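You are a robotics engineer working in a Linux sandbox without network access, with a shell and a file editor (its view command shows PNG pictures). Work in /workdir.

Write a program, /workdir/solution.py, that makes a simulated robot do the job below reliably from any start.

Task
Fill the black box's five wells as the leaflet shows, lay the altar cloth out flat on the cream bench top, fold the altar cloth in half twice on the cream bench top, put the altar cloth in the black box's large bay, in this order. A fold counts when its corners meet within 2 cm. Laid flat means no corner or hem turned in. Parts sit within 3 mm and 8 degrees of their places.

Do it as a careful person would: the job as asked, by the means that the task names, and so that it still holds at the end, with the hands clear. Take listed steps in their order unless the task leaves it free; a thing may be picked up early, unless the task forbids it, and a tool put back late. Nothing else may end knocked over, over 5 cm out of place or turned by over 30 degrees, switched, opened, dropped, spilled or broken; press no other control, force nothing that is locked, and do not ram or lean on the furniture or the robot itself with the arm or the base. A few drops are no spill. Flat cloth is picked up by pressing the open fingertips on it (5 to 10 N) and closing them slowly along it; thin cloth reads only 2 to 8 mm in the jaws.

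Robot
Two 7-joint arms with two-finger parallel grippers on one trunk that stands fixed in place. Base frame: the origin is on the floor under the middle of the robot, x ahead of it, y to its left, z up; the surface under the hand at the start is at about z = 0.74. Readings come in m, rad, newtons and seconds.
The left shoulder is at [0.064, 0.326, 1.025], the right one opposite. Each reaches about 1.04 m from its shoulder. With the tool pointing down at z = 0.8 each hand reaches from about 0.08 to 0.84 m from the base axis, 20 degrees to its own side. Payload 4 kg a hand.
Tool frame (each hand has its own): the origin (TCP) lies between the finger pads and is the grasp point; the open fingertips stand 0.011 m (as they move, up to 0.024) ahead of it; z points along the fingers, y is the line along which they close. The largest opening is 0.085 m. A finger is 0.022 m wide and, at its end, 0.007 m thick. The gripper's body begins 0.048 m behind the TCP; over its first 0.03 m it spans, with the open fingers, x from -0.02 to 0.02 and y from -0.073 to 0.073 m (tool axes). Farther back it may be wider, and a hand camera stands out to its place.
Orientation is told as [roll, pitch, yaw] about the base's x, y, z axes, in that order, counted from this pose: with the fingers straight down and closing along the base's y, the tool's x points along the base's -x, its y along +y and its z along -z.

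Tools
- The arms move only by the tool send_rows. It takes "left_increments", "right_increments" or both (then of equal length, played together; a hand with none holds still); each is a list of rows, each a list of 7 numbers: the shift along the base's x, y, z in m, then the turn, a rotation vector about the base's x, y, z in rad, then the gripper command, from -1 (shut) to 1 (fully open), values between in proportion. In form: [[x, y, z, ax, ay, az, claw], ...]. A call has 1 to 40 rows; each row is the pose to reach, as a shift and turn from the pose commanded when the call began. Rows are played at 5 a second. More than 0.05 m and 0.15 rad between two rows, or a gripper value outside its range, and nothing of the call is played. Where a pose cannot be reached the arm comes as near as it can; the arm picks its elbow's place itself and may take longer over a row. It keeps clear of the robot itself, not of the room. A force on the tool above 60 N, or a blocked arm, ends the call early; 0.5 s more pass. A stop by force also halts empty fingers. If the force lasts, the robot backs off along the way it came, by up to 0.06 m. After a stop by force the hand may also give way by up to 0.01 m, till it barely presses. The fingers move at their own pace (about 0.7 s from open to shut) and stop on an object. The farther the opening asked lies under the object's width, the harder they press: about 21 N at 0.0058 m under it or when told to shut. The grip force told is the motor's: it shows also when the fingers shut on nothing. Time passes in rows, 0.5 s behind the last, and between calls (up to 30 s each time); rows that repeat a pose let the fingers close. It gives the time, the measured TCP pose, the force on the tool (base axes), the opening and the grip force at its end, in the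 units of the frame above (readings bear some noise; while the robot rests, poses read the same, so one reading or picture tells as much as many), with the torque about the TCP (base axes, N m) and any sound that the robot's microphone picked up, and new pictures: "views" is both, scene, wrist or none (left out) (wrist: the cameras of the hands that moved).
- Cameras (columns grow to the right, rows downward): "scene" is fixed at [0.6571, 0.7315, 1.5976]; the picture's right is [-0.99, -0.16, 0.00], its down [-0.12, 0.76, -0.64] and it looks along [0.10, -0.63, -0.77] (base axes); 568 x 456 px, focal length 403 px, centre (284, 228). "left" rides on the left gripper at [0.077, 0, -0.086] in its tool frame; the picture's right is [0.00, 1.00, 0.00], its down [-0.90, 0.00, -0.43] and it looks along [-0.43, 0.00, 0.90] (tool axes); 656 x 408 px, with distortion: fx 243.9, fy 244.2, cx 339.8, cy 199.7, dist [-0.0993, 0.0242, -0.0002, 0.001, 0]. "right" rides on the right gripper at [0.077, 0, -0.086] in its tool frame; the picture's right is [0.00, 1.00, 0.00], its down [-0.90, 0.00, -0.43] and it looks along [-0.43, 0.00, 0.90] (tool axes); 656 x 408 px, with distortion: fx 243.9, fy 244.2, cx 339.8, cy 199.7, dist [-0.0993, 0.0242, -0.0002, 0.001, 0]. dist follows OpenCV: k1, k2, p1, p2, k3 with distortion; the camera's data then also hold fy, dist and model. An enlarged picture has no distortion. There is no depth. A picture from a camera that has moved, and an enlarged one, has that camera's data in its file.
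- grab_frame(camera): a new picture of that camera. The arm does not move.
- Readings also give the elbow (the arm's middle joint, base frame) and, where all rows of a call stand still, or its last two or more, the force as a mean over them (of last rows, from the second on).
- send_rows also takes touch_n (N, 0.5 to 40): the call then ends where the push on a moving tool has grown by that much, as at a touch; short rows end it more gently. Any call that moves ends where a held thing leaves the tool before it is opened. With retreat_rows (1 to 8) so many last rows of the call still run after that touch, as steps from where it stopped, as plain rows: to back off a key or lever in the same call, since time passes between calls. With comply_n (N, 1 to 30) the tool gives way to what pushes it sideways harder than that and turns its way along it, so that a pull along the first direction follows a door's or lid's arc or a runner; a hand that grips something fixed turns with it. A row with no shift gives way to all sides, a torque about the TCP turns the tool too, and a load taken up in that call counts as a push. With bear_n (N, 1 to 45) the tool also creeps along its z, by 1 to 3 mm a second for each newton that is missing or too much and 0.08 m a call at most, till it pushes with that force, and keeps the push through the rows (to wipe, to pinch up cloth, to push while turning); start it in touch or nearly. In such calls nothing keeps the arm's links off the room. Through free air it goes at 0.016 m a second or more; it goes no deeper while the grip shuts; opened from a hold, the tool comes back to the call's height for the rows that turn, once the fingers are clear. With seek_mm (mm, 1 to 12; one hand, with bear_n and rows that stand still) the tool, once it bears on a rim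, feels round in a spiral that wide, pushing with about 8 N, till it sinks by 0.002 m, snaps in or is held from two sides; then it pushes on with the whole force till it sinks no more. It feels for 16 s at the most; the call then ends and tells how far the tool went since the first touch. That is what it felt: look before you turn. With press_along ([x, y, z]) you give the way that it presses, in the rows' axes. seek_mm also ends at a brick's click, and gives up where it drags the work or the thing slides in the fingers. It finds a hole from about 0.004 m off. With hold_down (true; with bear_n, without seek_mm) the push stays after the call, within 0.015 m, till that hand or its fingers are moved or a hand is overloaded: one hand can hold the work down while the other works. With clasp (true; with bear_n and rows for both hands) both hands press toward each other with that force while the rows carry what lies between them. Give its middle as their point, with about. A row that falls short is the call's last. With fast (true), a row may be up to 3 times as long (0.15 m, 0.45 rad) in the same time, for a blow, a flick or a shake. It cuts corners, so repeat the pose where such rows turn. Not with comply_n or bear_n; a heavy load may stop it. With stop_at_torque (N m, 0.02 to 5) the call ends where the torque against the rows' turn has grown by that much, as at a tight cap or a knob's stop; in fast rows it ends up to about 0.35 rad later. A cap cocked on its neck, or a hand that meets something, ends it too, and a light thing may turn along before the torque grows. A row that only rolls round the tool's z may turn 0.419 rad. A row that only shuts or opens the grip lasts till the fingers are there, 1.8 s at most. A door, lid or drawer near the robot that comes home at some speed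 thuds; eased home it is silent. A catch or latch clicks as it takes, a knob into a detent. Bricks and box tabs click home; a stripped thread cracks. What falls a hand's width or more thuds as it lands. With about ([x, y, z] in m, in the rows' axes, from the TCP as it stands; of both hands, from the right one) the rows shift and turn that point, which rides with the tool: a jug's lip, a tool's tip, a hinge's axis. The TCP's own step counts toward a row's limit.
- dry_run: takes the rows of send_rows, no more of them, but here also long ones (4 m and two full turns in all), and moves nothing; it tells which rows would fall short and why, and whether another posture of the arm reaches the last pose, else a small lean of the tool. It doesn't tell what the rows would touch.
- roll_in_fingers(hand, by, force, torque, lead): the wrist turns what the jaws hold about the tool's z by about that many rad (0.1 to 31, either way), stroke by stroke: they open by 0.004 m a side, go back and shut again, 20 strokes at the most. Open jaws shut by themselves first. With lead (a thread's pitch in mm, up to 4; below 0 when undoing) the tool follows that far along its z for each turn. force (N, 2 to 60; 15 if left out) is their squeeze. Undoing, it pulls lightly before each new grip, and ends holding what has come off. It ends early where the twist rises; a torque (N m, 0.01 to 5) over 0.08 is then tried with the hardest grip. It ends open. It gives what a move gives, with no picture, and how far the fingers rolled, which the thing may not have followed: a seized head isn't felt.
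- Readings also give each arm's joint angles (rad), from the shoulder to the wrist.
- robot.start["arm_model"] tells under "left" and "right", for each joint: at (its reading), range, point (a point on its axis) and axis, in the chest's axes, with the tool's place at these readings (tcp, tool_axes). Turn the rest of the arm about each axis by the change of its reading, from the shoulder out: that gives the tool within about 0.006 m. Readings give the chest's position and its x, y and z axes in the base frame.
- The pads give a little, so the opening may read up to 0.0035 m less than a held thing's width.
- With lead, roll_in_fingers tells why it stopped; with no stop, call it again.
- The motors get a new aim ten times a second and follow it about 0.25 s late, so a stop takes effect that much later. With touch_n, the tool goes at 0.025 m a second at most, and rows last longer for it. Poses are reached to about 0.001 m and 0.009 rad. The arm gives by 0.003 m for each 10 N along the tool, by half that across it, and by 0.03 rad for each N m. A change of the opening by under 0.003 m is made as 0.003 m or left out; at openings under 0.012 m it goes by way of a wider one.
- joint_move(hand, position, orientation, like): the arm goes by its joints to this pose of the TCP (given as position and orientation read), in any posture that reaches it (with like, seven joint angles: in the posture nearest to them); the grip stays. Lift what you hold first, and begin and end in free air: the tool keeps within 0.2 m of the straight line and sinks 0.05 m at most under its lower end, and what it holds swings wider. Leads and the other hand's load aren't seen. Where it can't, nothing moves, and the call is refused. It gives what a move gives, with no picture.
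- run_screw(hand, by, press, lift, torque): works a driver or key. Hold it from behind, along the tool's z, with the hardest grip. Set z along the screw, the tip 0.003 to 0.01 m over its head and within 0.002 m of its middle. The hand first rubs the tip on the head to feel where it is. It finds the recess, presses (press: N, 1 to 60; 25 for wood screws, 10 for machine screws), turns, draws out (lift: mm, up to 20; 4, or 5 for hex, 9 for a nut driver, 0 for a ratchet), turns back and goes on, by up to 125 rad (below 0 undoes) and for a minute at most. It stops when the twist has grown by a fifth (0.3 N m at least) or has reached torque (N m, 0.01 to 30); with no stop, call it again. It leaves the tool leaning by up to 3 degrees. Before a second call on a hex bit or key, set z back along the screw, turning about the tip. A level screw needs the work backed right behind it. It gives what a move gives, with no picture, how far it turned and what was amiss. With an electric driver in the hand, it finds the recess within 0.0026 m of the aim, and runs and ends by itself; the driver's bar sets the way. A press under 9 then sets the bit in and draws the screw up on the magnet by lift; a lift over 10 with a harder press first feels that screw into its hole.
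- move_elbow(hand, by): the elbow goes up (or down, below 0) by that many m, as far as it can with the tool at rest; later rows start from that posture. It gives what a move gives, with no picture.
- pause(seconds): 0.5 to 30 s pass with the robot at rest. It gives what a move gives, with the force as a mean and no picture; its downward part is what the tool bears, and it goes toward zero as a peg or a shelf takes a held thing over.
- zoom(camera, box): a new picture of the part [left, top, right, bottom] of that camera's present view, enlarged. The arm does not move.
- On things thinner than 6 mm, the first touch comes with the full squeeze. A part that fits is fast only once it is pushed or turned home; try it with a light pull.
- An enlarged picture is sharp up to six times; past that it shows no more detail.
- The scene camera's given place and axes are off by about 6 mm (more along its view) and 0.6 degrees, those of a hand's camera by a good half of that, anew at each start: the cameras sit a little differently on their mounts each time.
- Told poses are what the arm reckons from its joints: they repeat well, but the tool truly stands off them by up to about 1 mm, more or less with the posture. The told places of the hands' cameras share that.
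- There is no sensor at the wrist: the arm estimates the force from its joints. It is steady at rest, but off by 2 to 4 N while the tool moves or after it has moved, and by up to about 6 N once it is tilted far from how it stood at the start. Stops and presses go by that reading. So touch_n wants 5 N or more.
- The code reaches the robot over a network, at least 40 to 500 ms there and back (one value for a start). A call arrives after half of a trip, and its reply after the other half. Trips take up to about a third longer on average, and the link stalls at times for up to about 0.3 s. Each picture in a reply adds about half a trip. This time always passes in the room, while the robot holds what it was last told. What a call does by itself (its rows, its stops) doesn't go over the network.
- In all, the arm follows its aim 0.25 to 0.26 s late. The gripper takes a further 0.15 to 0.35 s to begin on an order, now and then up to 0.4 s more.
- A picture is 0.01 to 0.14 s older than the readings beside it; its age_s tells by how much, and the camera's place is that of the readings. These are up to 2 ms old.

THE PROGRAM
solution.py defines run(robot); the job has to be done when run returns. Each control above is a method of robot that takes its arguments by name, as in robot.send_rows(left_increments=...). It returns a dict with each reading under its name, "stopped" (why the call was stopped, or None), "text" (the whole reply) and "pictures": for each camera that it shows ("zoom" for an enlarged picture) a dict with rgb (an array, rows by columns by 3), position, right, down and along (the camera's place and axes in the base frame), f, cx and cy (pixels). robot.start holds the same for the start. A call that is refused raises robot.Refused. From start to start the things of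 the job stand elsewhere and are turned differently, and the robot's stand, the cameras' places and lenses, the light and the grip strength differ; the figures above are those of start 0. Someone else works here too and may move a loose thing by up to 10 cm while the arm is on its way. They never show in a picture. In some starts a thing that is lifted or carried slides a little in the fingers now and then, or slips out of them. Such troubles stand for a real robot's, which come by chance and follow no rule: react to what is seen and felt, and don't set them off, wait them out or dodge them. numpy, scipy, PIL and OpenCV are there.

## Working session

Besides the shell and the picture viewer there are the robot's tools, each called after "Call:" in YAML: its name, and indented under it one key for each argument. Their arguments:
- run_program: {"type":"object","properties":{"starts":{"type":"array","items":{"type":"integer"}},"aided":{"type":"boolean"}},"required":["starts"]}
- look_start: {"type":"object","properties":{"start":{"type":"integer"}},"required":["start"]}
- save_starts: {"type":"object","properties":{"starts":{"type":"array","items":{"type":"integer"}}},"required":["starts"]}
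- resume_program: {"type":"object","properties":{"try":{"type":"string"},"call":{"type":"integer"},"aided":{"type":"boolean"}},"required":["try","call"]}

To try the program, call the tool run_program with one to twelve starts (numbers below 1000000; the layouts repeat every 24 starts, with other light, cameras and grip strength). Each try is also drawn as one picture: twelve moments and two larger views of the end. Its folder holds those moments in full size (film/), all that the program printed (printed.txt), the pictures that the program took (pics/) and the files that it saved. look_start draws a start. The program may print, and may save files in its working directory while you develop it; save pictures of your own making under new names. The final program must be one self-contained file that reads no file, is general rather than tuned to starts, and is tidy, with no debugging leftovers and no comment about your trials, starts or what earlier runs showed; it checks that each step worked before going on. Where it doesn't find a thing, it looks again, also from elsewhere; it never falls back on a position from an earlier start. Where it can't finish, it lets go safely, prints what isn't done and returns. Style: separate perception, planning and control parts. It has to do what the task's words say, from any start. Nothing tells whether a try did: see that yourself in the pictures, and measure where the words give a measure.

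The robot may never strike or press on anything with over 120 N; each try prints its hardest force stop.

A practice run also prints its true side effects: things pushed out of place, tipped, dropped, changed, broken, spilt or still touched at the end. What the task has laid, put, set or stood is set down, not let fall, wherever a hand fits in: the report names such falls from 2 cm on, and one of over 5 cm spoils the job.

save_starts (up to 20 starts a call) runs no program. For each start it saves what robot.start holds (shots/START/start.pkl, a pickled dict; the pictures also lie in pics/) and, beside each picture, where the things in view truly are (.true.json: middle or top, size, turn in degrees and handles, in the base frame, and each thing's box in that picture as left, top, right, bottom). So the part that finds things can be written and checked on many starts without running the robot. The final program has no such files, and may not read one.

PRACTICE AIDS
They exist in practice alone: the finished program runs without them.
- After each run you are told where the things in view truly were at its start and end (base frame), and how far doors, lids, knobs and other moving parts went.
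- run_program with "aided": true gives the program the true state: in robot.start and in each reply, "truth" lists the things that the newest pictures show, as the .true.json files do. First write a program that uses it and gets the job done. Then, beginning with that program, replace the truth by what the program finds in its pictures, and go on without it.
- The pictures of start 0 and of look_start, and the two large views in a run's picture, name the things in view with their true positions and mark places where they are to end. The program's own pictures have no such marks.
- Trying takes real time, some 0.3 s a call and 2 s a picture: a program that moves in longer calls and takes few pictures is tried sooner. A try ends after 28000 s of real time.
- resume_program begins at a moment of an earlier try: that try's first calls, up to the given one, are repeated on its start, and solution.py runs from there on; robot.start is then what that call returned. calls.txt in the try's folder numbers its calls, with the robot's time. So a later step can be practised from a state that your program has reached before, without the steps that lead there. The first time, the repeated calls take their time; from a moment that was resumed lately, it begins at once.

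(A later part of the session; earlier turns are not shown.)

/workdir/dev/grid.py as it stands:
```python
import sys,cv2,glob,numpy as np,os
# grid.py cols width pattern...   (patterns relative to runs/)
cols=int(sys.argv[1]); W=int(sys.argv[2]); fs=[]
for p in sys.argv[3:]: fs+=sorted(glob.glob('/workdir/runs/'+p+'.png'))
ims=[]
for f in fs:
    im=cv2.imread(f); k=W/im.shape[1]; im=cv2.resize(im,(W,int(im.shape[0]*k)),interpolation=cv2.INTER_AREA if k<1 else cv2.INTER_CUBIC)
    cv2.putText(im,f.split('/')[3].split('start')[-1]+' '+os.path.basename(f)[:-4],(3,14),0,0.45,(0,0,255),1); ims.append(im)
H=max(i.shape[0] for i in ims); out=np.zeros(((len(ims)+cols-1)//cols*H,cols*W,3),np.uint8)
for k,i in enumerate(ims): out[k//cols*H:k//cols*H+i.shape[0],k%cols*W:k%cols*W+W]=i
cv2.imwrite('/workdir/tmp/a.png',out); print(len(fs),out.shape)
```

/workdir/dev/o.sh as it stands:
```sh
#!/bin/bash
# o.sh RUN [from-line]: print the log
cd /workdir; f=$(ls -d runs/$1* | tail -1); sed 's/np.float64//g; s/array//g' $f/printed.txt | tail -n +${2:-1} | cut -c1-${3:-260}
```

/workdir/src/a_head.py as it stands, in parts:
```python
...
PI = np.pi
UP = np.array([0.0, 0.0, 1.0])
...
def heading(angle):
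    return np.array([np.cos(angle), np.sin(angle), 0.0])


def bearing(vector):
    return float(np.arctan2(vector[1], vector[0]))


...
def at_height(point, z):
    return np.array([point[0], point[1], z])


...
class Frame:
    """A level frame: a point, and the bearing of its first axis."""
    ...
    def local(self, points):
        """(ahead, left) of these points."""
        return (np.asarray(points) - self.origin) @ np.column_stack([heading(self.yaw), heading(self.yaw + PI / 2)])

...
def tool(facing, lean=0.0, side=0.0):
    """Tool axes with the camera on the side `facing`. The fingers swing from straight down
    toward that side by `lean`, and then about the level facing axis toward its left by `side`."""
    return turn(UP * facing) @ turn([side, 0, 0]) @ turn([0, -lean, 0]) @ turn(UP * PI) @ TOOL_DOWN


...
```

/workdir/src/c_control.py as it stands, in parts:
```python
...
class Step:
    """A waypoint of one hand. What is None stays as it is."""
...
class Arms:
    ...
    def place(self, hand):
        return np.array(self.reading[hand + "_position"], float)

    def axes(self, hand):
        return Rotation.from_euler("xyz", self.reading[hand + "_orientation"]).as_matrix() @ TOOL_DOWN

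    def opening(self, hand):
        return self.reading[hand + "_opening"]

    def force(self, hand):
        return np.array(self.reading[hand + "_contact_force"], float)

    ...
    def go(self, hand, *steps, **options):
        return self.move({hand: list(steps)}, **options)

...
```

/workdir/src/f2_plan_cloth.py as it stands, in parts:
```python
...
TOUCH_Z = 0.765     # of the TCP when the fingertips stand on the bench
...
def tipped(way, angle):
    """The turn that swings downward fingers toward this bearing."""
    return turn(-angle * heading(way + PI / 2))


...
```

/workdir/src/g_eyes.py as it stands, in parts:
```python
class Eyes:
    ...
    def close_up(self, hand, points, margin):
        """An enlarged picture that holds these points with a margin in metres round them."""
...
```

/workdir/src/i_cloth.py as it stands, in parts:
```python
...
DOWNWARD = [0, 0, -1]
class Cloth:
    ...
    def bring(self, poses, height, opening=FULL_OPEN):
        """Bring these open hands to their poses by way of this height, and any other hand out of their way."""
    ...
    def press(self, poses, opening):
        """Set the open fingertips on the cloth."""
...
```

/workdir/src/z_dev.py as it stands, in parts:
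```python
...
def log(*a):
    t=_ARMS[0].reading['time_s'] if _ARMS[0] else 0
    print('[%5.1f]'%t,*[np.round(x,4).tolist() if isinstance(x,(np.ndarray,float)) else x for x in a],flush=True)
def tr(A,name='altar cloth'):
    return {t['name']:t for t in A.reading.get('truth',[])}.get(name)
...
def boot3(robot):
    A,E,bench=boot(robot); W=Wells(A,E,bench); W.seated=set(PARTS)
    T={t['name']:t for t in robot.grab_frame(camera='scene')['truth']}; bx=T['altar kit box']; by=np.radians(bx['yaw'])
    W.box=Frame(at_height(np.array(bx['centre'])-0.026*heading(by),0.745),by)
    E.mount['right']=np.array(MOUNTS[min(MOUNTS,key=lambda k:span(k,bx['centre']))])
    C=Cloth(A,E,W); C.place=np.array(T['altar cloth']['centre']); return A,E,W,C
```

```bash
cd /workdir; cat src/e2_cloth.py src/d_view.py; tail -30 runs/049_start3/calls.txt; dev/o.sh 049
```

```text
# ======================================================================================
# Perception: the cloth
# ======================================================================================

CLOTH_SIDE = 0.316
OUTLINE_STEP = 0.002


@dataclass
class Corner:
    """A pointed place of the cloth's outline, the bearing of its bisector, and how much it looks like a true corner."""
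    point: np.ndarray
    inward: float
    merit: float


@dataclass
class Outline:
    """The cloth's outline, counter-clockwise in even steps, and which of its points are no hidden stretch."""
    points: np.ndarray
    sure: np.ndarray

    @property
    def area(self):
        return cv2.contourArea(self.points[:, :2].astype(np.float32))

    @property
    def middle(self):
        moments = cv2.moments(self.points[:, :2].astype(np.float32))
        return np.array([moments["m10"] / moments["m00"], moments["m01"] / moments["m00"], self.points[0, 2]])

    def chords(self, length):
        """From each point, the vectors to the points this far on and this far back."""
        count = round(length / OUTLINE_STEP)
        return np.roll(self.points, -count, 0) - self.points, np.roll(self.points, count, 0) - self.points

    def angles(self, length):
        on, back = self.chords(length)
        return (np.arctan2(back[:, 1], back[:, 0]) - np.arctan2(on[:, 1], on[:, 0])) % (2 * PI)

    def corners(self):
        """The pointed places, in their order round the outline."""
        fine, coarse, (on, back) = self.angles(0.01), self.angles(0.034), self.chords(0.034)
        sharpness, corners = fine + self.angles(0.02), []
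        for index in np.flatnonzero((fine < 2.15) & (coarse < 2.2)):
            near = np.arange(index - 10, index + 11) % len(fine)
            if sharpness[index] == sharpness[near].min() and self.sure[near[4:-4]].mean() > 0.8:
                blunt, rounded = coarse[index] - PI / 2, fine[index] - min(coarse[index], PI / 2)
                merit = 1 - max(0.8 * blunt, -0.3 * blunt) - 1.2 * max(rounded - 0.25, 0)
                corners.append(Corner(self.points[index], bearing(unit(on[index]) + unit(back[index])), merit))
        return [corner for corner in corners if corner.merit > 0]

    def four_corners(self):
        """The four pointed places that are likeliest to be the corners of a mostly open cloth, or None."""
        def merit(corners):
            points = np.array([corner.point for corner in corners])
            area = cv2.contourArea(points[:, :2].astype(np.float32)) / self.area
            return sum(corner.merit for corner in corners) + 3 * area if sides_of(points).max() < CLOTH_SIDE + 0.02 else 0

        best = max(itertools.combinations(self.corners(), 4), key=merit, default=None)
        return best if best and merit(best) > 3.8 else None

    def quad(self):
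        """The corners of the four-sided figure that the outline is nearest to, counter-clockwise."""
        quad = np.c_[cv2.boxPoints(cv2.minAreaRect((self.points[:, :2] * 1000).astype(np.float32))) / 1000,
                     np.full(4, self.points[0, 2])]
        for reach in (0.03, 0.012):
            refined = []
            for before, corner, after in zip(np.roll(quad, 1, 0), quad, np.roll(quad, -1, 0)):
                normals, offsets = [], []
                for other in (before, after):
                    side = Frame(corner, bearing(other - corner))
                    along, off = side.local(self.points).T
                    used = self.sure & (along > 0.016) & (along < 0.085) & (np.abs(off) < reach)
                    slope, offset = np.polyfit(along[used], off[used], 1) if used.sum() > 12 else (0.0, 0.0)
                    normals.append(heading(side.yaw + PI / 2 + np.arctan(slope))[:2])
                    offsets.append(normals[-1] @ side.point(0, offset, 0)[:2])
                refined.append(at_height(np.linalg.lstsq(np.array(normals), offsets, rcond=None)[0], corner[2]))
            quad = np.array(refined)
        return quad

    def departures(self, quad):
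        """How far each point strays from the four-sided figure."""
        figure = quad[:, :2].astype(np.float32)
        return np.abs([cv2.pointPolygonTest(figure, (float(x), float(y)), True) for x, y, _ in self.points])


def sides_of(quad):
    return np.linalg.norm(np.roll(quad, -1, 0) - quad, axis=1)


def in_order_of(model, quad):
    """The same corners, beginning with the one that answers to the model's first."""
    return max((np.roll(quad, k, 0) for k in range(4)), key=lambda rolled: (rolled * (model - model.mean(0))).sum())


def find_cloth(view, z=BENCH_Z + 0.002):
    """The outline of the purple cloth with its gold print, as it lies at this height; or None."""
    purple = tidied(view.mask("purple"), 1, 0)
    pieces = blobs(purple, 300)
    if not pieces:
        return None
    size = view.pixel_size(view.on_level(pieces[0].mean(0), z))
    hull = cv2.morphologyEx(purple.astype(np.uint8), cv2.MORPH_CLOSE, disc(0.02 / size)) > 0
    cloth = tidied(purple | (hull & view.mask("print", "dark")), 0, max(2, 0.004 / size))
    pixels = max(cv2.findContours(cloth.astype(np.uint8), cv2.RETR_EXTERNAL, cv2.CHAIN_APPROX_NONE)[0],
                 key=cv2.contourArea)[:, 0].astype(float)
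    pixels = np.mean([np.roll(pixels, shift, 0) for shift in range(-1, 2)], 0)
    points = view.on_level(pixels, z)
    if cv2.contourArea(points[:, :2].astype(np.float32), oriented=True) < 0:
        points = points[::-1]
    lengths = np.r_[0, np.cumsum(np.linalg.norm(np.diff(points, axis=0), axis=1))]
    marks = np.arange(0, lengths[-1], OUTLINE_STEP)
    outline = Outline(np.column_stack([np.interp(marks, lengths, column) for column in points.T]), None)
    if not 0.005 < outline.area < 0.13:
        return None
    on, back = outline.chords(0.006)
    beside = view.project(outline.points + np.cross(on - back, UP) * max(0.4, 4 * size / 0.012))
    outline.sure = view.inside(beside) & (view.sample(view.mask("ground").astype(np.float32), beside[None])[0] > 0.5)
    return outline


def lies_flat(outline):
    """Whether the outline is the cloth's whole square, with no corner or hem turned in."""
    quad = outline.quad()
    tips = np.linalg.norm(outline.points[:, None] - quad, axis=-1).min(0)
    return (outline.area > 0.94 * CLOTH_SIDE ** 2 and sides_of(quad).min() > 0.95 * CLOTH_SIDE
            and tips.max() < 0.008 and outline.departures(quad).max() < 0.009 and outline.sure.mean() > 0.85)


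def neat_quad(outline, model):
    """The outline's corners in the model's order if no layer stands out from a patch of the model's size, or None."""
    quad = in_order_of(model, outline.quad())
    excess = sides_of(quad) - sides_of(model)
    log("neat?", sides_of(quad), outline.departures(quad).max(), quad[:, :2])  # DEV
    return quad if -0.02 < excess.min() and excess.max() < 0.016 and outline.departures(quad).max() < 0.016 else None

# ======================================================================================
# Perception: pictures and cameras
# ======================================================================================

# Colours as bounds on (log red/green, log blue/green, brightness), all relative to the bench top.
COLOURS = {
    "bench": ((-0.07, 0.07), (-0.09, 0.09), (0.55, 9)),
    "ground": ((-0.09, 0.12), (-0.16, 0.14), (0.3, 9)),
    "dark": ((-0.3, 0.3), (-0.2, 0.45), (0, 0.4)),
    "cap": ((-0.3, 0.15), (0.04, 0.4), (0, 0.42)),
    "red": ((0.55, 9), (-0.5, 0.5), (0.12, 9)),
    "yellow": ((-0.2, 0.26), (-9, -0.62), (0.18, 9)),
    "green": ((-9, -0.14), (-0.6, 0.1), (0.12, 9)),
    "cork": ((0.16, 0.5), (-1.2, -0.34), (0.18, 9)),
    "pink": ((0.09, 0.5), (-0.04, 0.3), (0.25, 9)),
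    "blue": ((-9, -0.03), (0.42, 9), (0.15, 9)),
    "print": ((0.1, 0.9), (-9, 9), (0.12, 9)),
    "purple": ((0.12, 0.9), (0.4, 9), (0.12, 9)),
}


def bench_colour(rgb):
    """The colour of the lit bench top in a picture that shows much of it."""
    rgb = np.asarray(rgb)[::4, ::4].reshape(-1, 3).astype(float)
    red, green, blue = rgb.T
    pale = rgb[(blue > 0.6 * red) & (blue < 0.99 * red) & (green > 0.8 * red) & (green > 90)]
    if len(pale) < 200:
        return np.array([215.0, 205.0, 180.0])
    return np.median(pale[pale[:, 1] >= np.percentile(pale[:, 1], 55)], axis=0)


def shades(rgb, white):
    logs = np.log((rgb.astype(np.float32) + 4) / (white + 4).astype(np.float32))
    return logs[..., 0] - logs[..., 1], logs[..., 2] - logs[..., 1], np.exp(logs.max(-1))


def coloured(shade, *names):
    return np.any([np.all([(low < part) & (part < high) for part, (low, high) in zip(shade, COLOURS[name])], 0)
                   for name in names], 0)


def disc(radius):
    return cv2.getStructuringElement(cv2.MORPH_ELLIPSE, (2 * int(radius) + 1,) * 2)


def tidied(mask, specks, holes):
    """The mask without specks and holes up to these radii."""
    mask = cv2.morphologyEx(mask.astype(np.uint8), cv2.MORPH_OPEN, disc(specks))
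    return cv2.morphologyEx(mask, cv2.MORPH_CLOSE, disc(holes)) > 0


def blobs(mask, least=1):
    """The mask's connected pieces as arrays of (column, row), the largest first."""
    count, labels, stats, _ = cv2.connectedComponentsWithStats(mask.astype(np.uint8))
    pieces = []
    for label in sorted(range(1, count), key=lambda k: -stats[k, 4]):
        left, top, width, height, area = stats[label]
        if area >= least:
            pieces.append(np.argwhere(labels[top:top + height, left:left + width] == label)[:, ::-1] + [left, top])
    return pieces


class View:
    """A picture with its camera. `mount` corrects the told pose: a shift and a turn in camera axes."""

    def __init__(self, picture, mount=np.zeros(6), white=None):
        self.picture, self.white = picture, white
        self.rgb = np.asarray(picture["rgb"])
        told = Rotation.from_matrix(np.column_stack([picture[k] for k in ("right", "down", "along")])).as_matrix()
        self.origin = np.array(picture["position"], float) + told @ mount[:3]
        self.axes = told @ turn(mount[3:])
        self.focal = np.array([picture["f"], picture.get("fy", picture["f"])], float)
        self.centre = np.array([picture["cx"], picture["cy"]], float) - 0.5
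        self.dist = np.array(picture.get("dist", np.zeros(5)), float)
        self.size = np.array(self.rgb.shape[1::-1])

    def project(self, points):
        local = (np.asarray(points, float) - self.origin) @ self.axes
        flat = local[..., :2] / np.maximum(local[..., 2:], 1e-3)
        x, y = flat[..., 0], flat[..., 1]
        k1, k2, p1, p2, k3 = self.dist
        r2 = np.minimum(x * x + y * y, 4.0)
        gain = 1 + r2 * (k1 + r2 * (k2 + r2 * k3))
        bent = np.stack([x * gain + 2 * p1 * x * y + p2 * (r2 + 2 * x * x),
                         y * gain + 2 * p2 * x * y + p1 * (r2 + 2 * y * y)], -1)
        return bent * self.focal + self.centre

    def rays(self, pixels):
        pixels = np.asarray(pixels, float)
        bent = ((pixels - self.centre) / self.focal).reshape(-1, 1, 2)
        flat = cv2.undistortPointsIter(bent, np.eye(3), self.dist, None, None, (cv2.TERM_CRITERIA_COUNT, 20, 0))
        rays = np.c_[flat[:, 0], np.ones(len(flat))] @ self.axes.T
        return (rays / np.linalg.norm(rays, axis=1, keepdims=True)).reshape(*pixels.shape[:-1], 3)

    def on_level(self, pixels, z):
        """Where the pixels' rays meet the level plane at height z."""
        rays = self.rays(pixels)
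        return self.origin + rays * (z - self.origin[2]) / np.minimum(rays[..., 2:], -1e-3)

    def inside(self, pixels, margin=2):
        return np.all((pixels >= margin) & (pixels <= self.size - 1 - margin), axis=-1)

    def sample(self, image, pixels):
        """The image's values at these pixels, which come as a two-dimensional array of them."""
        pixels = pixels.astype(np.float32)
        return cv2.remap(image, pixels[..., 0], pixels[..., 1], cv2.INTER_LINEAR)

    def pixel_size(self, point):
        return float((point - self.origin) @ self.axes[:, 2]) / self.focal[0]

    def shade(self):
        return shades(cv2.GaussianBlur(self.rgb.astype(np.float32), (0, 0), 0.8), self.white)

    def mask(self, *names):
        return coloured(self.shade, *names)
115 197.2 s pause
116 198.1 s send_rows
117 198.4 s grab_frame
118 199.7 s send_rows
119 199.8 s grab_frame
120 200.2 s zoom
121 207.6 s send_rows
122 209.9 s send_rows
123 211.5 s send_rows
124 220.4 s send_rows
125 221.7 s send_rows
126 224.5 s send_rows
127 227.4 s send_rows
128 229.8 s send_rows
129 234.7 s send_rows
130 234.8 s grab_frame
131 235.2 s zoom
132 239.6 s send_rows
133 241.4 s send_rows
134 243.0 s send_rows
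135 245.9 s send_rows
136 248.6 s send_rows
137 248.7 s grab_frame
138 250.5 s send_rows
139 250.7 s grab_frame
140 252.4 s send_rows
141 252.6 s grab_frame
142 255.0 s send_rows
143 256.6 s send_rows
144 256.8 s grab_frame
[199.7] survey [0.7209, 0.1448, 0.742] area 0.9785 sure 1.0
[199.7]  open 1.0 top 0.749 (0.566 0.305 0.741) (0.564 -0.010 0.741) (0.874 -0.014 0.741) (0.882 0.297 0.741) 01:315 02:443 03:316 12:310 13:442 23:311
[199.7] flat? True [0.3157, 0.3129, 0.3154, 0.3167] 0.0063 [([0.879, 0.297], -2.38, (0.84)), ([0.567, 0.303], -0.82, (0.98)), ([0.566, -0.01], 0.8, (0.53)), ([0.874, -0.012], 2.33, (0.66))]
[220.4] pinch {'right': [0.0014, 0.0013, 0.0031, 0.0023, (9.4)], 'left': [0.0015, -0.0006, 0.0024, 0.0027, (9.1)]}
[221.7] eased [0.0023, 0.0023]
[221.7]  open 0.86 top 0.768 (0.590 0.303 0.741) (0.598 -0.009 0.741) (0.860 -0.015 0.741) (0.862 0.300 0.741) 01:312 02:417 03:272 12:262 13:406 23:315
[224.5] hang open 0.07 top 0.927 (0.762 0.289 0.769) (0.773 -0.020 0.771) (0.780 -0.024 0.769) (0.779 0.286 0.769) 01:309 02:314 03:17 12:8 13:306 23:310
[227.4] laid open 0.48 top 0.766 (0.710 0.292 0.741) (0.713 -0.023 0.746) (0.713 -0.027 0.748) (0.715 0.288 0.741) 01:315 02:319 03:6 12:4 13:311 23:315
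[229.8] released open 0.51 top 0.757 (0.710 0.292 0.741) (0.713 -0.023 0.746) (0.713 -0.027 0.749) (0.715 0.288 0.741) 01:315 02:319 03:6 12:5 13:311 23:315
[234.7] survey [0.6385, 0.1312, 0.7436] area 0.4912 sure 1.0
[234.7]  open 0.51 top 0.757 (0.710 0.292 0.741) (0.713 -0.023 0.746) (0.713 -0.027 0.749) (0.715 0.288 0.741) 01:315 02:319 03:6 12:5 13:311 23:315
[234.7] neat? [0.3161, 0.1589, 0.3189, 0.1549] 0.0029 [[0.559, 0.2917], [0.5598, -0.0244], [0.7187, -0.028], [0.7139, 0.2908]]
[245.9] closed [-0.2918, -0.001] 0.0012
[245.9]    local (1 -73 1) (-303 -69 5) (-307 -64 4) (-2 -78 1) maxgap 308 top 0.756
[248.6] apex 0.0012
[248.6]    local (1 -73 1) (-302 -70 23) (-165 -70 99) (-2 -78 1) maxgap 304 top 0.86
[250.5]    local (1 -73 1) (-236 -88 1) (-51 -45 25) (-2 -78 1) maxgap 238 top 0.815
[252.4] down [-0.025, -0.0005] 0.0012
[252.4]    local (3 -74 1) (-207 -97 1) (-33 -72 4) (0 -79 1) maxgap 211 top 0.775
[255.0] released open 0.36 top 0.77 (0.710 0.295 0.741) (0.736 0.084 0.741) (0.708 0.259 0.744) (0.715 0.292 0.741) 01:213 02:36 03:6 12:177 13:209 23:34
[255.0]    local (3 -74 1) (-208 -98 1) (-33 -71 4) (0 -79 1) maxgap 213 top 0.77
[256.6]    local (3 -74 1) (-208 -98 1) (-33 -71 4) (0 -79 1) maxgap 213 top 0.77
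[256.6] real 188.2372
```

```bash
cd /workdir; cat src/h_wells.py; cat dev/e41.py; cat dev/e40.py
```

```text
# ======================================================================================
# Control: filling the wells
# ======================================================================================

class Wells:
    """Finds the box and the parts and seats these, with the hand that is nearer to the box."""

    def __init__(self, arms, eyes, bench):
        self.arms, self.eyes, self.bench = arms, eyes, bench
        self.hand, self.box, self.overview = "right", None, None
        self.poses, self.seated = {}, set()

    # ---- looking

    def lookouts(self):
        """Pictures of the bench top from one place after another, the box's surroundings first."""
        lefts = (-0.3, 0.0, -0.55, 0.3, 0.55)
        if self.box:
            lefts = self.bench.local(self.box.origin)[1] + np.array([0.0, 0.2, -0.25, 0.45])
        for ahead, left in itertools.product((0.17, 0.08), lefts):
            target = self.bench.point(ahead, left, BENCH_Z)
            hand = self.hand if self.box else nearer_hand(target)
            facings = (self.bench.yaw, bearing(target - SHOULDER[hand]))
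            pose = viewpoint(hand, target, 0.4, facings, ahead=0.2)
            if pose:
                self.hand = hand
                self.arms.travel(hand, *pose, OVER_PARTS, FULL_OPEN)
                self.overview = self.eyes.look(hand, rebalance=True)
                yield self.overview

    def prepare(self):
        """Find the box, calibrate the camera on its stars and note where the parts are."""
        for view in self.lookouts():
            found = find_box(view)
            if found and self.calibrate(view, *found):
                self.note(self.eyes.view(self.hand, view.picture))
                return
        raise Failed("the box was not found")

    def calibrate(self, view, box, stars):
        sightings = [(view.picture, stars)]
        for swing in (1.2, -1.2):
            facings = [self.bench.yaw + swing * share for share in (1, 0.8, 0.6, 0.4, 0)]
            pose = viewpoint(self.hand, box.origin, 0.24, facings, ahead=0.1)
            if pose:
                self.arms.travel(self.hand, *pose, OVER_PARTS)
                view = self.eyes.look(self.hand)
                sightings += [(view.picture, found[1]) for found in [find_box(view)] if found]
        mount, misfit = fit_mount(sightings, box)
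        log("calib", len(sightings), mount, misfit)  # DEV
        if len(sightings) < 3 or misfit > 0.0005:
            return False
        self.eyes.mount[self.hand] = mount
        return self.note_box(self.eyes.view(self.hand, view.picture))

    def note_box(self, view):
        found = find_box(view)
        if found:
            self.box and span(self.box.origin, found[0].origin) > 0.002 and log("BOX MOVED", self.box, found[0])  # DEV
            self.box = found[0]
        return bool(found)

    def find_box_again(self):
        """A new picture that shows the box."""
        for view in self.lookouts():
            if self.note_box(view):
                return view
        raise Failed("the box was not found")

    def sightings(self, view, part, near, allowed=0.0012):
        """The likely poses of the part on the bench's front half, the best first."""
        allowed += 0.7 * view.pixel_size(at_height(near, BENCH_Z + 0.04))
        return [pose for pose in find_part(view, part, near, self.box)
                if pose.misfit < allowed and -0.01 < self.bench.local(pose.along(0.03))[0] < 0.4
                and not any(span(pose.foot, well_of(self.box, other)) < 0.012 for other in self.seated)]

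    def note(self, view):
        """Note where the picture shows the parts that are still to be seated."""
        middle = view.on_level(view.centre, BENCH_Z)
        for part in set(PARTS) - self.seated:
            for pose in self.sightings(view, part, middle)[:1]:
                self.poses[part] = pose
        log("noted", {p.name[:4]: (q.foot[:2].round(3).tolist(), q.upright, round(q.misfit, 4)) for p, q in self.poses.items()})  # DEV

    def obstacles(self, but=None):
        poses = {**self.poses, **{part: Pose(well_of(self.box, part), np.eye(3)) for part in self.seated}}
        return obstacle_points(self.box, {part: pose for part, pose in poses.items() if part != but})

    def leads(self, part):
        if part in self.poses:
            yield self.poses.pop(part)
        for view in self.lookouts():
            self.note_box(view)
            self.note(view)
            self.poses.pop(part, None)
            yield from self.sightings(view, part, view.on_level(view.centre, BENCH_Z))[:3]

    def locate(self, part):
        """The part's pose, as seen from close by just now."""
        for lead in self.leads(part):
            for _ in range(3):
                pose = self.inspect_standing(part, lead) if lead.upright else self.inspect_fallen(part, lead)
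                log("inspect", part.name, lead.foot, lead.upright, "->", pose and (pose.foot.round(4).tolist(), pose.axes[:, 2].round(2).tolist(), round(pose.misfit, 5)), tell(self.arms, part))  # DEV
                if pose and pose.upright == lead.upright and span(pose.along(0.03), lead.along(0.03)) < 0.012:
                    return pose
                lead = pose or self.second_guess(part, lead)
                if not lead:
                    break
        raise Failed(f"the {part.name} was not found")

    def second_guess(self, part, lead):
        """Where else the part may be, by a new picture: at the same place the other way up, or elsewhere."""
        view = self.eyes.look(self.hand)
        self.note_box(view)
        poses = [pose for pose in self.sightings(view, part, lead.foot, allowed=0.004)
                 if pose.upright != lead.upright and span(pose.along(0.03), lead.along(0.03)) < 0.05]
        poses += [pose for pose in self.sightings(view, part, lead.foot) if span(pose.foot, lead.foot) > 0.012]
        return min(poses, key=lambda pose: pose.misfit - 0.001 * (pose.upright != lead.upright), default=None)

    def inspect_standing(self, part, lead):
        grasp = plan_standing_grasp(self.hand, self.box, part, lead, self.obstacles(part))
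        if not grasp:
            return None
        hover = at_height(grasp.at, lead.foot[2] + 0.122) - 0.012 * unit(at_height(grasp.axes[:, 0], 0))
        self.arms.travel(self.hand, hover, grasp.axes, max(hover[2], OVER_PARTS - 0.01), 0.06)
        view = self.eyes.close_up(self.hand, lead.along(part.height), 0.035)
        poses = find_part(view, part, lead.foot, self.box, fallen=False)
        return poses[0] if poses and poses[0].misfit < 0.0007 else None

    def inspect_fallen(self, part, lead):
        middle, views = lead.along(part.height / 2), []
        outward = bearing(middle - SHOULDER[self.hand])
        above = viewpoint(self.hand, middle, 0.24, (outward,), ahead=0.1)
        for shift in (0.09, -0.09, 0.0) if above else ():
            at = above[0] + shift * heading(outward + PI / 2)
            if spare_reach(self.hand, at, above[1]) > 0:
                self.arms.travel(self.hand, at, above[1], OVER_PARTS, FULL_OPEN)
                views.insert(0, self.eyes.close_up(self.hand, middle, 0.06))
        pose = find_fallen(views, part, middle, self.box)
        return pose if pose and abs(pose.axes[2, 2]) < 0.8 else None

    # ---- handling

    def holds(self, part):
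        return self.arms.opening(self.hand) > part.width - 0.008

    def take(self, part, pose, grasp):
        """Shut the fingers on the part. Returns its pose in the tool's frame, or None with the hand back up."""
        arms, hand = self.arms, self.hand
        top = max(pose.along(part.height)[2], pose.foot[2] + part.width / 2, BOX_TOP)
        above = at_height(grasp.at, top + 0.027)
        arms.travel(hand, above, grasp.axes, max(above[2], min(arms.place(hand)[2], OVER_PARTS - 0.015)), grasp.opening)
        arms.go(hand, Step(grasp.at, grasp.axes), touch_n=8)
        log("take", arms.place(hand) - grasp.at, "room", grasp.room)  # DEV
        if np.linalg.norm(arms.place(hand) - grasp.at) < 0.007:
            arms.go(hand, Step(opening=0.0))
            log("grip", arms.opening(hand))  # DEV
            if abs(arms.opening(hand) - (grasp.opening - JAW_PLAY)) < 0.007:
                held = pose.held_at(arms.place(hand), arms.axes(hand))
                held.foot[1] -= held.along(part.height / 2)[1]
                return held
        self.let_go(grasp.opening)
        return None

    def let_go(self, opening, back=0.0):
        arms, hand = self.arms, self.hand
        clear = arms.place(hand) - back * unit(at_height(arms.axes(hand)[:, 0], 0) + 1e-6) + 0.3 * back * UP
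        arms.go(hand, Step(opening=opening), Step(), Step(), Step(clear), Step(at_height(clear, OVER_PARTS)))

    def put_on_bench(self, part, held, upright):
        """Stand the held part on a free spot, or lay it there so that it can be stood up."""
        arms, hand = self.arms, self.hand
        opening = min(FULL_OPEN, arms.opening(hand) + JAW_PLAY + 0.004)
        grid = self.bench.grid(np.arange(0.09, 0.25, 0.03), np.arange(-0.6, 0.6, 0.03), BENCH_Z).reshape(-1, 3)
        spots = [spot for spot in grid if is_bare(self.overview, spot)]
        goal = plan_set_down(hand, self.box, part, held, held.carried_to(arms.place(hand), arms.axes(hand)),
                             upright, spots, self.obstacles(part))
        if not goal:
            raise Failed(f"there is no free spot for the {part.name}")
        at, axes = goal
        log("put on bench", upright, at, axes[:, 2])  # DEV
        arms.travel(hand, at + SLIDE_ROOM * UP, axes, OVER_PARTS + SLIDE_ROOM)
        if self.holds(part):
            arms.go(hand, Step(at - 0.015 * UP, axes), touch_n=7)
            log("touch", arms.place(hand) - at, arms.reading["right_joint angles"], tell(arms, part))  # DEV
            self.poses[part] = held.carried_to(at_height(arms.place(hand), at[2]), arms.axes(hand))
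        self.let_go(opening, back=0.05 if axes[2, 2] > -0.6 else 0.0)
        arms.reset_posture(hand, *rest_pose(hand))

    def stand_up(self, part, pose):
        grasp = plan_lying_grasp(self.hand, part, pose, self.obstacles(part))
        if not grasp:
            raise Failed(f"the {part.name} lies out of reach")
        held = self.take(part, pose, grasp)
        if held:
            self.put_on_bench(part, held, upright=grasp.raises)

    def carry(self, part, held, axes, spot, rise=0.0, then=()):
        """Bring the held part's foot over the spot, high enough to go on over the spots `then`."""
        arms, hand = self.arms, self.hand
        route = [arms.place(hand) + arms.axes(hand) @ held.foot, spot, *then]
        at = at_height(spot, carry_lift(route, self.obstacles(part)) + rise) - axes @ held.foot
        arms.travel(hand, at, axes, at[2])
        self.holds(part) or log("LOST", arms.place(hand))  # DEV
        return self.holds(part)

    def lower(self, held, axes, spot, rim):
        """Lower the held part until it touches, and tell how far above the spot its foot then is."""
        arms, hand = self.arms, self.hand
        home = spot - axes @ held.foot
        over = home + UP * (rim - spot[2] + SLIDE_ROOM)
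        if arms.go(hand, Step(at_height(home, arms.place(hand)[2]), axes), Step(over)):
            arms.settle(hand, over, axes)
            arms.go(hand, Step(home - 0.006 * UP, axes), touch_n=7)
        return arms.place(hand)[2] - home[2]

    def seat(self, part, held):
        """Carry the held part to its well and lower it in. True if it has gone to the bottom."""
        arms, hand = self.arms, self.hand
        lean = np.arccos(-arms.axes(hand)[2, 2])

        def seating_axes():
            return tool(seating_facing(hand, self.box, part, lean) or self.box.yaw + PI / 2, lean)

        for attempt in range(3):
            near_end = -np.sign(seating_axes()[:, 0] @ heading(self.box.yaw + PI / 2))
            for inward, rise in ((0.0, 0.0), (0.06, 0.08), (0.13, 0.15)):
                before = self.box.point(WELL_ROW, part.well + 0.04 * near_end, 0)
                if not self.carry(part, held, seating_axes(), self.box.point(WELL_ROW - inward, 0.09 * near_end, 0),
                                  rise, [before]):
                    return False
                if self.note_box(self.eyes.look(hand)):
                    break
            axes = seating_axes()
            if attempt:
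                floor, before = self.box.point(0.04, 0, EMBLEM_Z), self.box.point(0.08, part.well, 0)
                self.carry(part, held, axes, floor)
                held.foot = held.foot - axes.T @ UP * self.lower(held, axes, floor, EMBLEM_Z)
                log("gauged", held.foot, tell(arms, part))  # DEV
                self.carry(part, held, axes, before, 0.02)
            short = self.lower(held, axes, well_of(self.box, part), BOX_TOP)
            log("insert", attempt, short, arms.force(hand), tell(arms, part))  # DEV
            if attempt and 0.006 < short < 0.024 and self.holds(part):
                level = arms.place(hand)[2]
                arms.go(hand, Step(rows=2), bear_n=9, seek_mm=4, press_along=[0, 0, -1])
                short += arms.place(hand)[2] - level
                log("seek", short, tell(arms, part))  # DEV
            if not self.holds(part):
                return False
            if -0.005 < short < 0.006:
                self.let_go(part.width + JAW_PLAY)
                return True
        self.put_on_bench(part, held, upright=True)
        return False

    def is_seated(self, part):
        view = self.eyes.look(self.hand)
        self.note_box(view)
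        return shows_in_well(view, self.box, part)

    def place(self, part):
        for _ in range(8):
            pose = self.locate(part)
            if not pose.upright:
                self.stand_up(part, pose)
                continue
            grasp = plan_standing_grasp(self.hand, self.box, part, pose, self.obstacles(part))
            held = grasp and self.take(part, pose, grasp)
            if held and self.seat(part, held) and self.is_seated(part):
                self.seated.add(part)
                log("SEATED", part.name, well_of(self.box, part), tell(self.arms, part))  # DEV
                return
        raise Failed(f"the {part.name} would not go into its well")

    def fill(self):
        self.prepare()
        for _ in range(3):
            for part in PARTS:
                if part not in self.seated:
                    self.place(part)
            view = self.find_box_again()
            self.seated = {part for part in PARTS if shows_in_well(view, self.box, part)}
            log("check", [p.name for p in self.seated])  # DEV
            if len(self.seated) == len(PARTS):
                return
        raise Failed("the parts do not stay in their wells")
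def run(robot):
    A=Arms(robot); _ARMS[0]=A; E=Eyes(robot,A)
    bench=find_bench([E.view(k,E.lens[k]) for k in HANDS]); log('bench',bench)
    for h in HANDS: A.reset_posture(h,*rest_pose(h))
    Wells(A,E,bench).fill(); log('cpu',_time.process_time(),'real',_time.time()-_T0)
SIDE,W,IN,F=0.15,0.042,0.032,9
def run(robot):
    A=Arms(robot); _ARMS[0]=A; E=Eyes.__new__(Eyes); A.wait(0.5); show(A,'start'); h='left'
    an=np.radians(10.5); d,e=heading(an),heading(an+PI/2); ctr=np.array([0.6267,0.2158,0]); crest=ctr+e*0.077
    ax=tool(an,0.0,-SIDE); off=0.02*np.sin(SIDE)
    p=crest+e*(W/2-IN+off)
    A.go(h,Step(at_height(p,0.82),ax,W),Step(at_height(p,0.785))); robot.grab_frame(camera=h)
    A.go(h,Step(at_height(p,0.75),rows=3),touch_n=6); log('touch',A.place(h),A.force(h)); q=A.place(h)
    A.go(h,Step(rows=3),bear_n=F,views='wrist'); log('bear',A.place(h),A.force(h)); q=A.place(h)
    A.go(h,Step(),Step(q-e*W/2,None,0.0,rows=6),Step(),bear_n=F,views='wrist'); log('closed',A.place(h),A.force(h),A.opening(h)); show(A)
    q=A.place(h)
    A.go(h,Step(q+UP*0.02,rows=2),views='wrist'); log('up',A.opening(h)); show(A)
    A.go(h,Step(q+UP*0.10-e*0.03,tool(an),rows=5),views='wrist'); log('up',A.opening(h)); show(A)
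    A.go(h,Step(q+UP*0.20-e*0.10,rows=5),views='wrist'); log('up',A.opening(h)); show(A); robot.grab_frame(camera='right')
    q=at_height(q-e*0.10,0); ax=tool(an,0,-0.3)
    A.go(h,Step(q+UP*0.905,ax,rows=4),Step(q+e*0.04+UP*0.875,rows=3),views='wrist'); show(A)
    A.go(h,Step(q+e*0.11+UP*0.82,rows=4),Step(q+e*0.16+UP*0.78,rows=4),views='wrist'); show(A)
    A.go(h,Step(None,None,0.03),Step(rows=2),Step(A.place(h)+e*0.02+UP*0.08)); show(A,'released')
    A.go(h,Step(q+e*0.08+UP*0.89,tool(an,0.3),0.085),views='wrist')
```

```bash
cd /workdir; cat dev/b.sh; cat > dev/x2.py <<'EOF'
def gaps2(A,F,tag=''):
    c=np.array(tr(A)['own_corners']); l=F.local(c); log('  ',tag,' '.join('(%.0f %.0f %.0f)'%(1000*a,1000*b,1000*(p[2]-0.74)) for (a,b),p in zip(l,c)),'maxgap %.0f'%max(1000*np.linalg.norm(a-b) for a in c for b in c),'top',tr(A)['top_z'])
def snap(A,E,h,m=0.04):
    E.close_up(h,A.place(h)+0.02*A.axes(h)[:,2],m)
def scoop(A,E,C,h,a,way,IN=0.032,W=0.042,DH=0.002,F=18,stages=(1,),pics=True,f=None,share=1.0):
    d=heading(way); Fr=Frame(a,way)
    if f is None: f=way-PI/2 if np.cos(way-PI/2)>0 else way+PI/2
    def pose(w,z):
        t=min(DH/(w+0.007),0.2); inner=IN-(1-share)*(W-w)
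        return at_height(a+d*(inner-w/2-0.02*np.sin(t)),z),tipped(way,t)@tool(f)
    C.bring({h:pose(W,0.85)},0.85,W); C.press({h:pose(W,TOUCH_Z)},W)
    A.go(h,Step(rows=4),bear_n=F,press_along=DOWNWARD); log('bear',A.place(h)[2],A.force(h),A.reading[h+'_moment']); pics and snap(A,E,h)
    w0=W
    for s in stages:
        w1=W*(1-s); n=max(2,int(round((w0-w1)/0.007)))
        A.go(h,Step(),*[Step(*pose(w,A.place(h)[2]),w) for w in np.linspace(w0,w1,n+1)[1:]],Step(),bear_n=F,press_along=DOWNWARD); w0=w1
        log('closing',s,Fr.local(A.place(h)),A.place(h)[2],A.opening(h),A.force(h),A.reading[h+'_moment']); pics and snap(A,E,h)
    gaps2(A,Fr,'closed')
    A.go(h,Step(A.place(h)+0.025*UP,rows=2),Step()); log('up',A.opening(h)); pics and snap(A,E,h); gaps2(A,Fr,'up')
    return Fr
EOF
cat > dev/e47.py <<'EOF'
Q=np.array([[0.559,0.2917,.743],[0.5598,-0.0244,.743],[0.7187,-0.028,.743],[0.7139,0.2908,.743]])
def run(robot):
    A,E,W,C=boot3(robot); h='left'
    a,b=(Q[1]+Q[2])/2,(Q[3]+Q[0])/2
    Fr=scoop(A,E,C,h,a,bearing(b-a),stages=(0.35,0.7,1))
    A.go(h,Step(A.place(h)+0.06*UP+0.04*heading(Fr.yaw))); snap(A,E,h,0.1); gaps2(A,Fr,'high')
    log('real',_time.time()-_T0)
EOF
cat dev/x2.py dev/e47.py > dev/t.py; dev/b.sh t
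```

```text
#!/bin/bash
cd /workdir; cat src/a_head.py src/d_view.py src/e_kit.py $(ls src/e2_*.py 2>/dev/null) src/b_reach.py src/f_plan_kit.py $(ls src/f2_*.py 2>/dev/null) src/c_control.py src/g_eyes.py src/h_wells.py $(ls src/i_*.py 2>/dev/null) src/z_dev.py dev/$1.py > solution.py; python3 -c "import ast;ast.parse(open('solution.py').read())"
```

Call:
resume_program:
  try: "049_start3"
  call: 131
  aided: true

```text
start 3: the program ran to its end; ended at 257 s after 18 calls; force stops 0; side effects: ak cloth is still touched; picture: runs/050_start3/film.png
truly, at the start (base frame, m): altar kit box middle [0.769, -0.378, 0.757], turned -93.0 degrees; votive candle middle [0.592, -0.322, 0.769], turned -90.0 degrees; moon oil bottle middle [0.654, -0.118, 0.779], turned -130.0 degrees; rose salt jar middle [0.582, -0.438, 0.771], turned -107.0 degrees; jade point middle [0.616, -0.261, 0.776], turned -88.0 degrees; incense tube middle [0.617, -0.381, 0.772], turned -115.0 degrees; altar cloth middle [0.727, 0.349, 0.761], its own corners [[0.628, 0.423, 0.742], [0.646, 0.276, 0.741], [0.698, 0.228, 0.741], [0.849, 0.38, 0.741]], 33% lying open; cream bench top top [0.9, 0.05, 0.74], turned -180.0 degrees; black box's large bay top [0.77, -0.352, 0.744], turned 177.0 degrees
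truly, at the end (base frame, m): altar kit box middle [0.769, -0.377, 0.757], turned -93.0 degrees; votive candle middle [0.844, -0.486, 0.781], turned -90.0 degrees; moon oil bottle middle [0.802, -0.483, 0.791], turned -128.0 degrees; rose salt jar middle [0.761, -0.481, 0.783], turned -107.0 degrees; jade point middle [0.721, -0.479, 0.788], turned -63.0 degrees; incense tube middle [0.681, -0.477, 0.784], turned -115.0 degrees; altar cloth middle [0.637, 0.135, 0.755], its own corners [[0.706, 0.286, 0.741], [0.702, -0.026, 0.747], [0.695, 0.057, 0.828], [0.711, 0.28, 0.741]], 46% lying open; cream bench top top [0.9, 0.05, 0.74], turned -180.0 degrees; black box's large bay top [0.771, -0.351, 0.744], turned 177.0 degrees; leaflet middle [1.053, -0.12, 0.873], turned -78.0 degrees
[247.5] bear 0.7626 [-4.3, 2.1, 17.3] [0.2, 0.2, -0.09]
[249.2] closing 0.35 [0.0142, -0.0013] 0.7642 0.0277 [-0.2, -2.2, 17.6] [0.22, 0.22, 0.03]
[251.8] closing 0.7 [0.0242, -0.0015] 0.7648 0.0105 [-0.3, -2.3, 19.1] [0.27, -0.16, -0.08]
[253.6] closing 1 [0.0264, 0.0005] 0.7647 0.0023 [-0.6, -4.2, 19.6] [-0.02, -0.28, -0.11]
[253.6]    closed (312 -70 1) (9 -61 8) (-1 -57 3) (307 -73 1) maxgap 313 top 0.767
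[255.2] up 0.0023
[255.2]    up (312 -70 1) (4 -67 8) (11 -55 3) (307 -74 1) maxgap 308 top 0.776
[256.5]    high (312 -70 1) (-0 -63 7) (79 -56 89) (306 -74 1) maxgap 312 top 0.84
[256.5] real 191.5099
```

```bash
cd /workdir; ls runs/050_start3/pics; python3 dev/grid.py 3 560 '050_start3/pics/*zoom*png'
```

```text
165_zoom.json
165_zoom.png
167_left.json
167_left.png
167_right.json
167_right.png
168_scene.json
168_scene.png
173_zoom.json
173_zoom.png
175_zoom.json
175_zoom.png
178_zoom.json
178_zoom.png
180_zoom.json
180_zoom.png
182_zoom.json
182_zoom.png
184_zoom.json
184_zoom.pngTraceback (most recent call last):
  File "/workdir/dev/grid.py", line 9, in <module>
    H=max(i.shape[0] for i in ims); out=np.zeros(((len(ims)+cols-1)//cols*H,cols*W,3),np.uint8)
ValueError: max() iterable argument is empty
```

View /workdir/tmp/a.png

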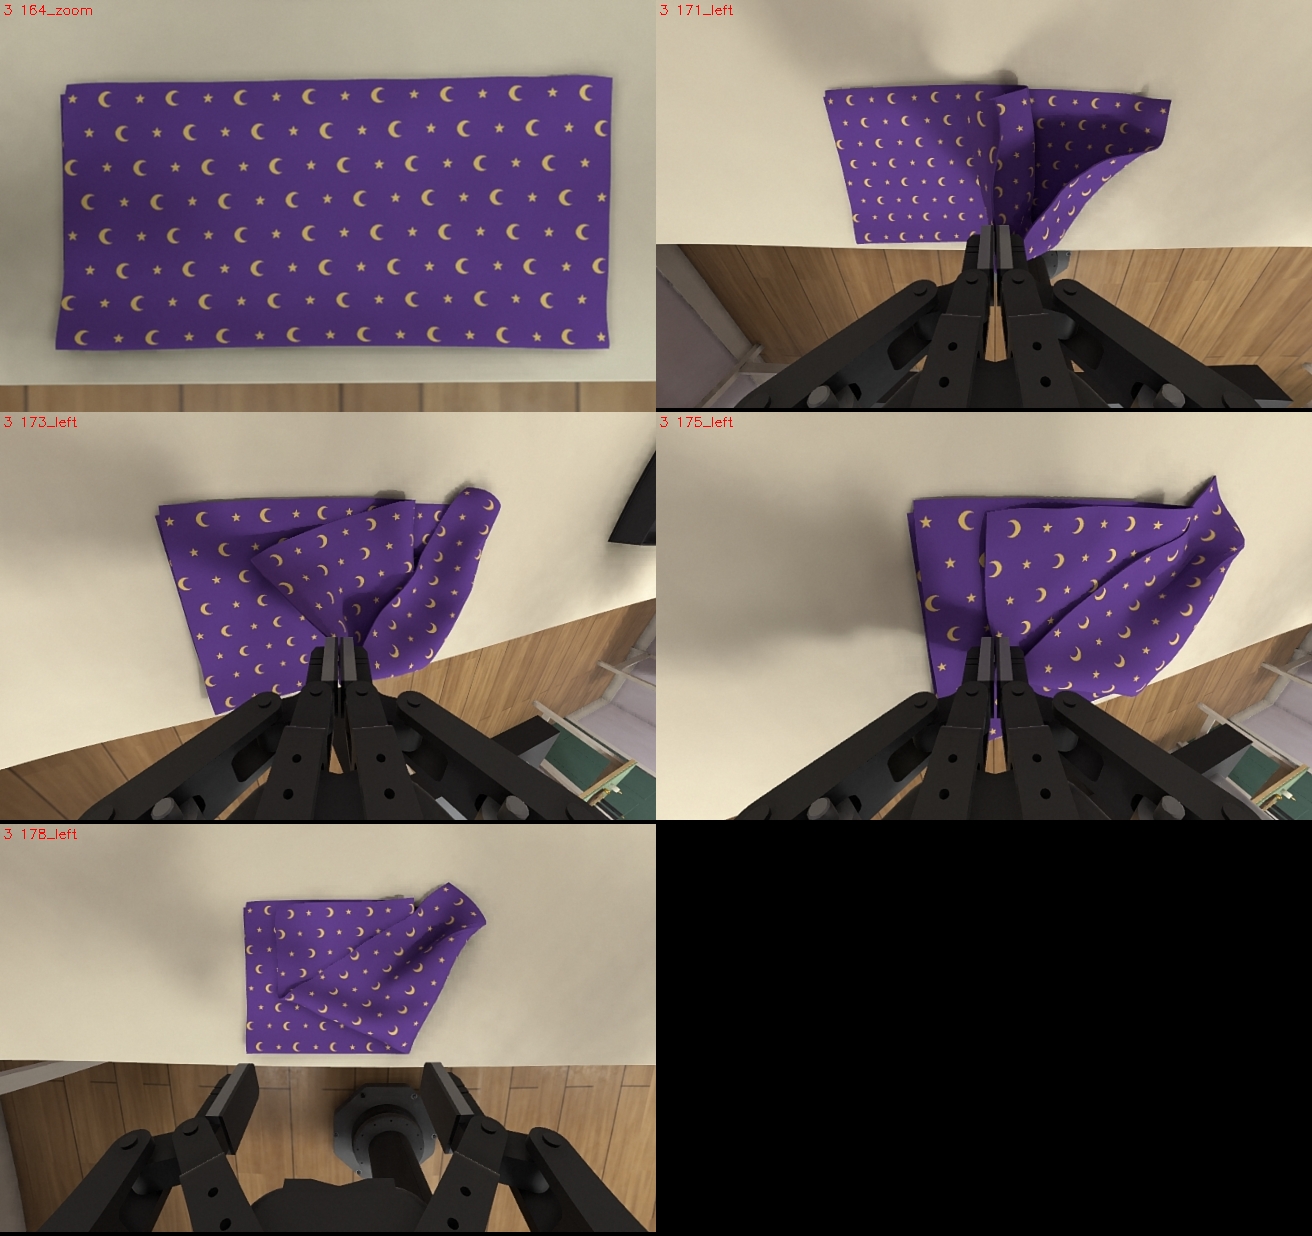

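```bash
cd /workdir; cat dev/grid.py; python3 dev/grid.py 3 560 '050_start3/pics/1[78]*zoom'
```

```text
import sys,cv2,glob,numpy as np,os
# grid.py cols width pattern...   (patterns relative to runs/)
cols=int(sys.argv[1]); W=int(sys.argv[2]); fs=[]
for p in sys.argv[3:]: fs+=sorted(glob.glob('/workdir/runs/'+p+'.png'))
ims=[]
for f in fs:
    im=cv2.imread(f); k=W/im.shape[1]; im=cv2.resize(im,(W,int(im.shape[0]*k)),interpolation=cv2.INTER_AREA if k<1 else cv2.INTER_CUBIC)
    cv2.putText(im,f.split('/')[3].split('start')[-1]+' '+os.path.basename(f)[:-4],(3,14),0,0.45,(0,0,255),1); ims.append(im)
H=max(i.shape[0] for i in ims); out=np.zeros(((len(ims)+cols-1)//cols*H,cols*W,3),np.uint8)
for k,i in enumerate(ims): out[k//cols*H:k//cols*H+i.shape[0],k%cols*W:k%cols*W+W]=i
cv2.imwrite('/workdir/tmp/a.png',out); print(len(fs),out.shape)
6 (702, 1680, 3)
```

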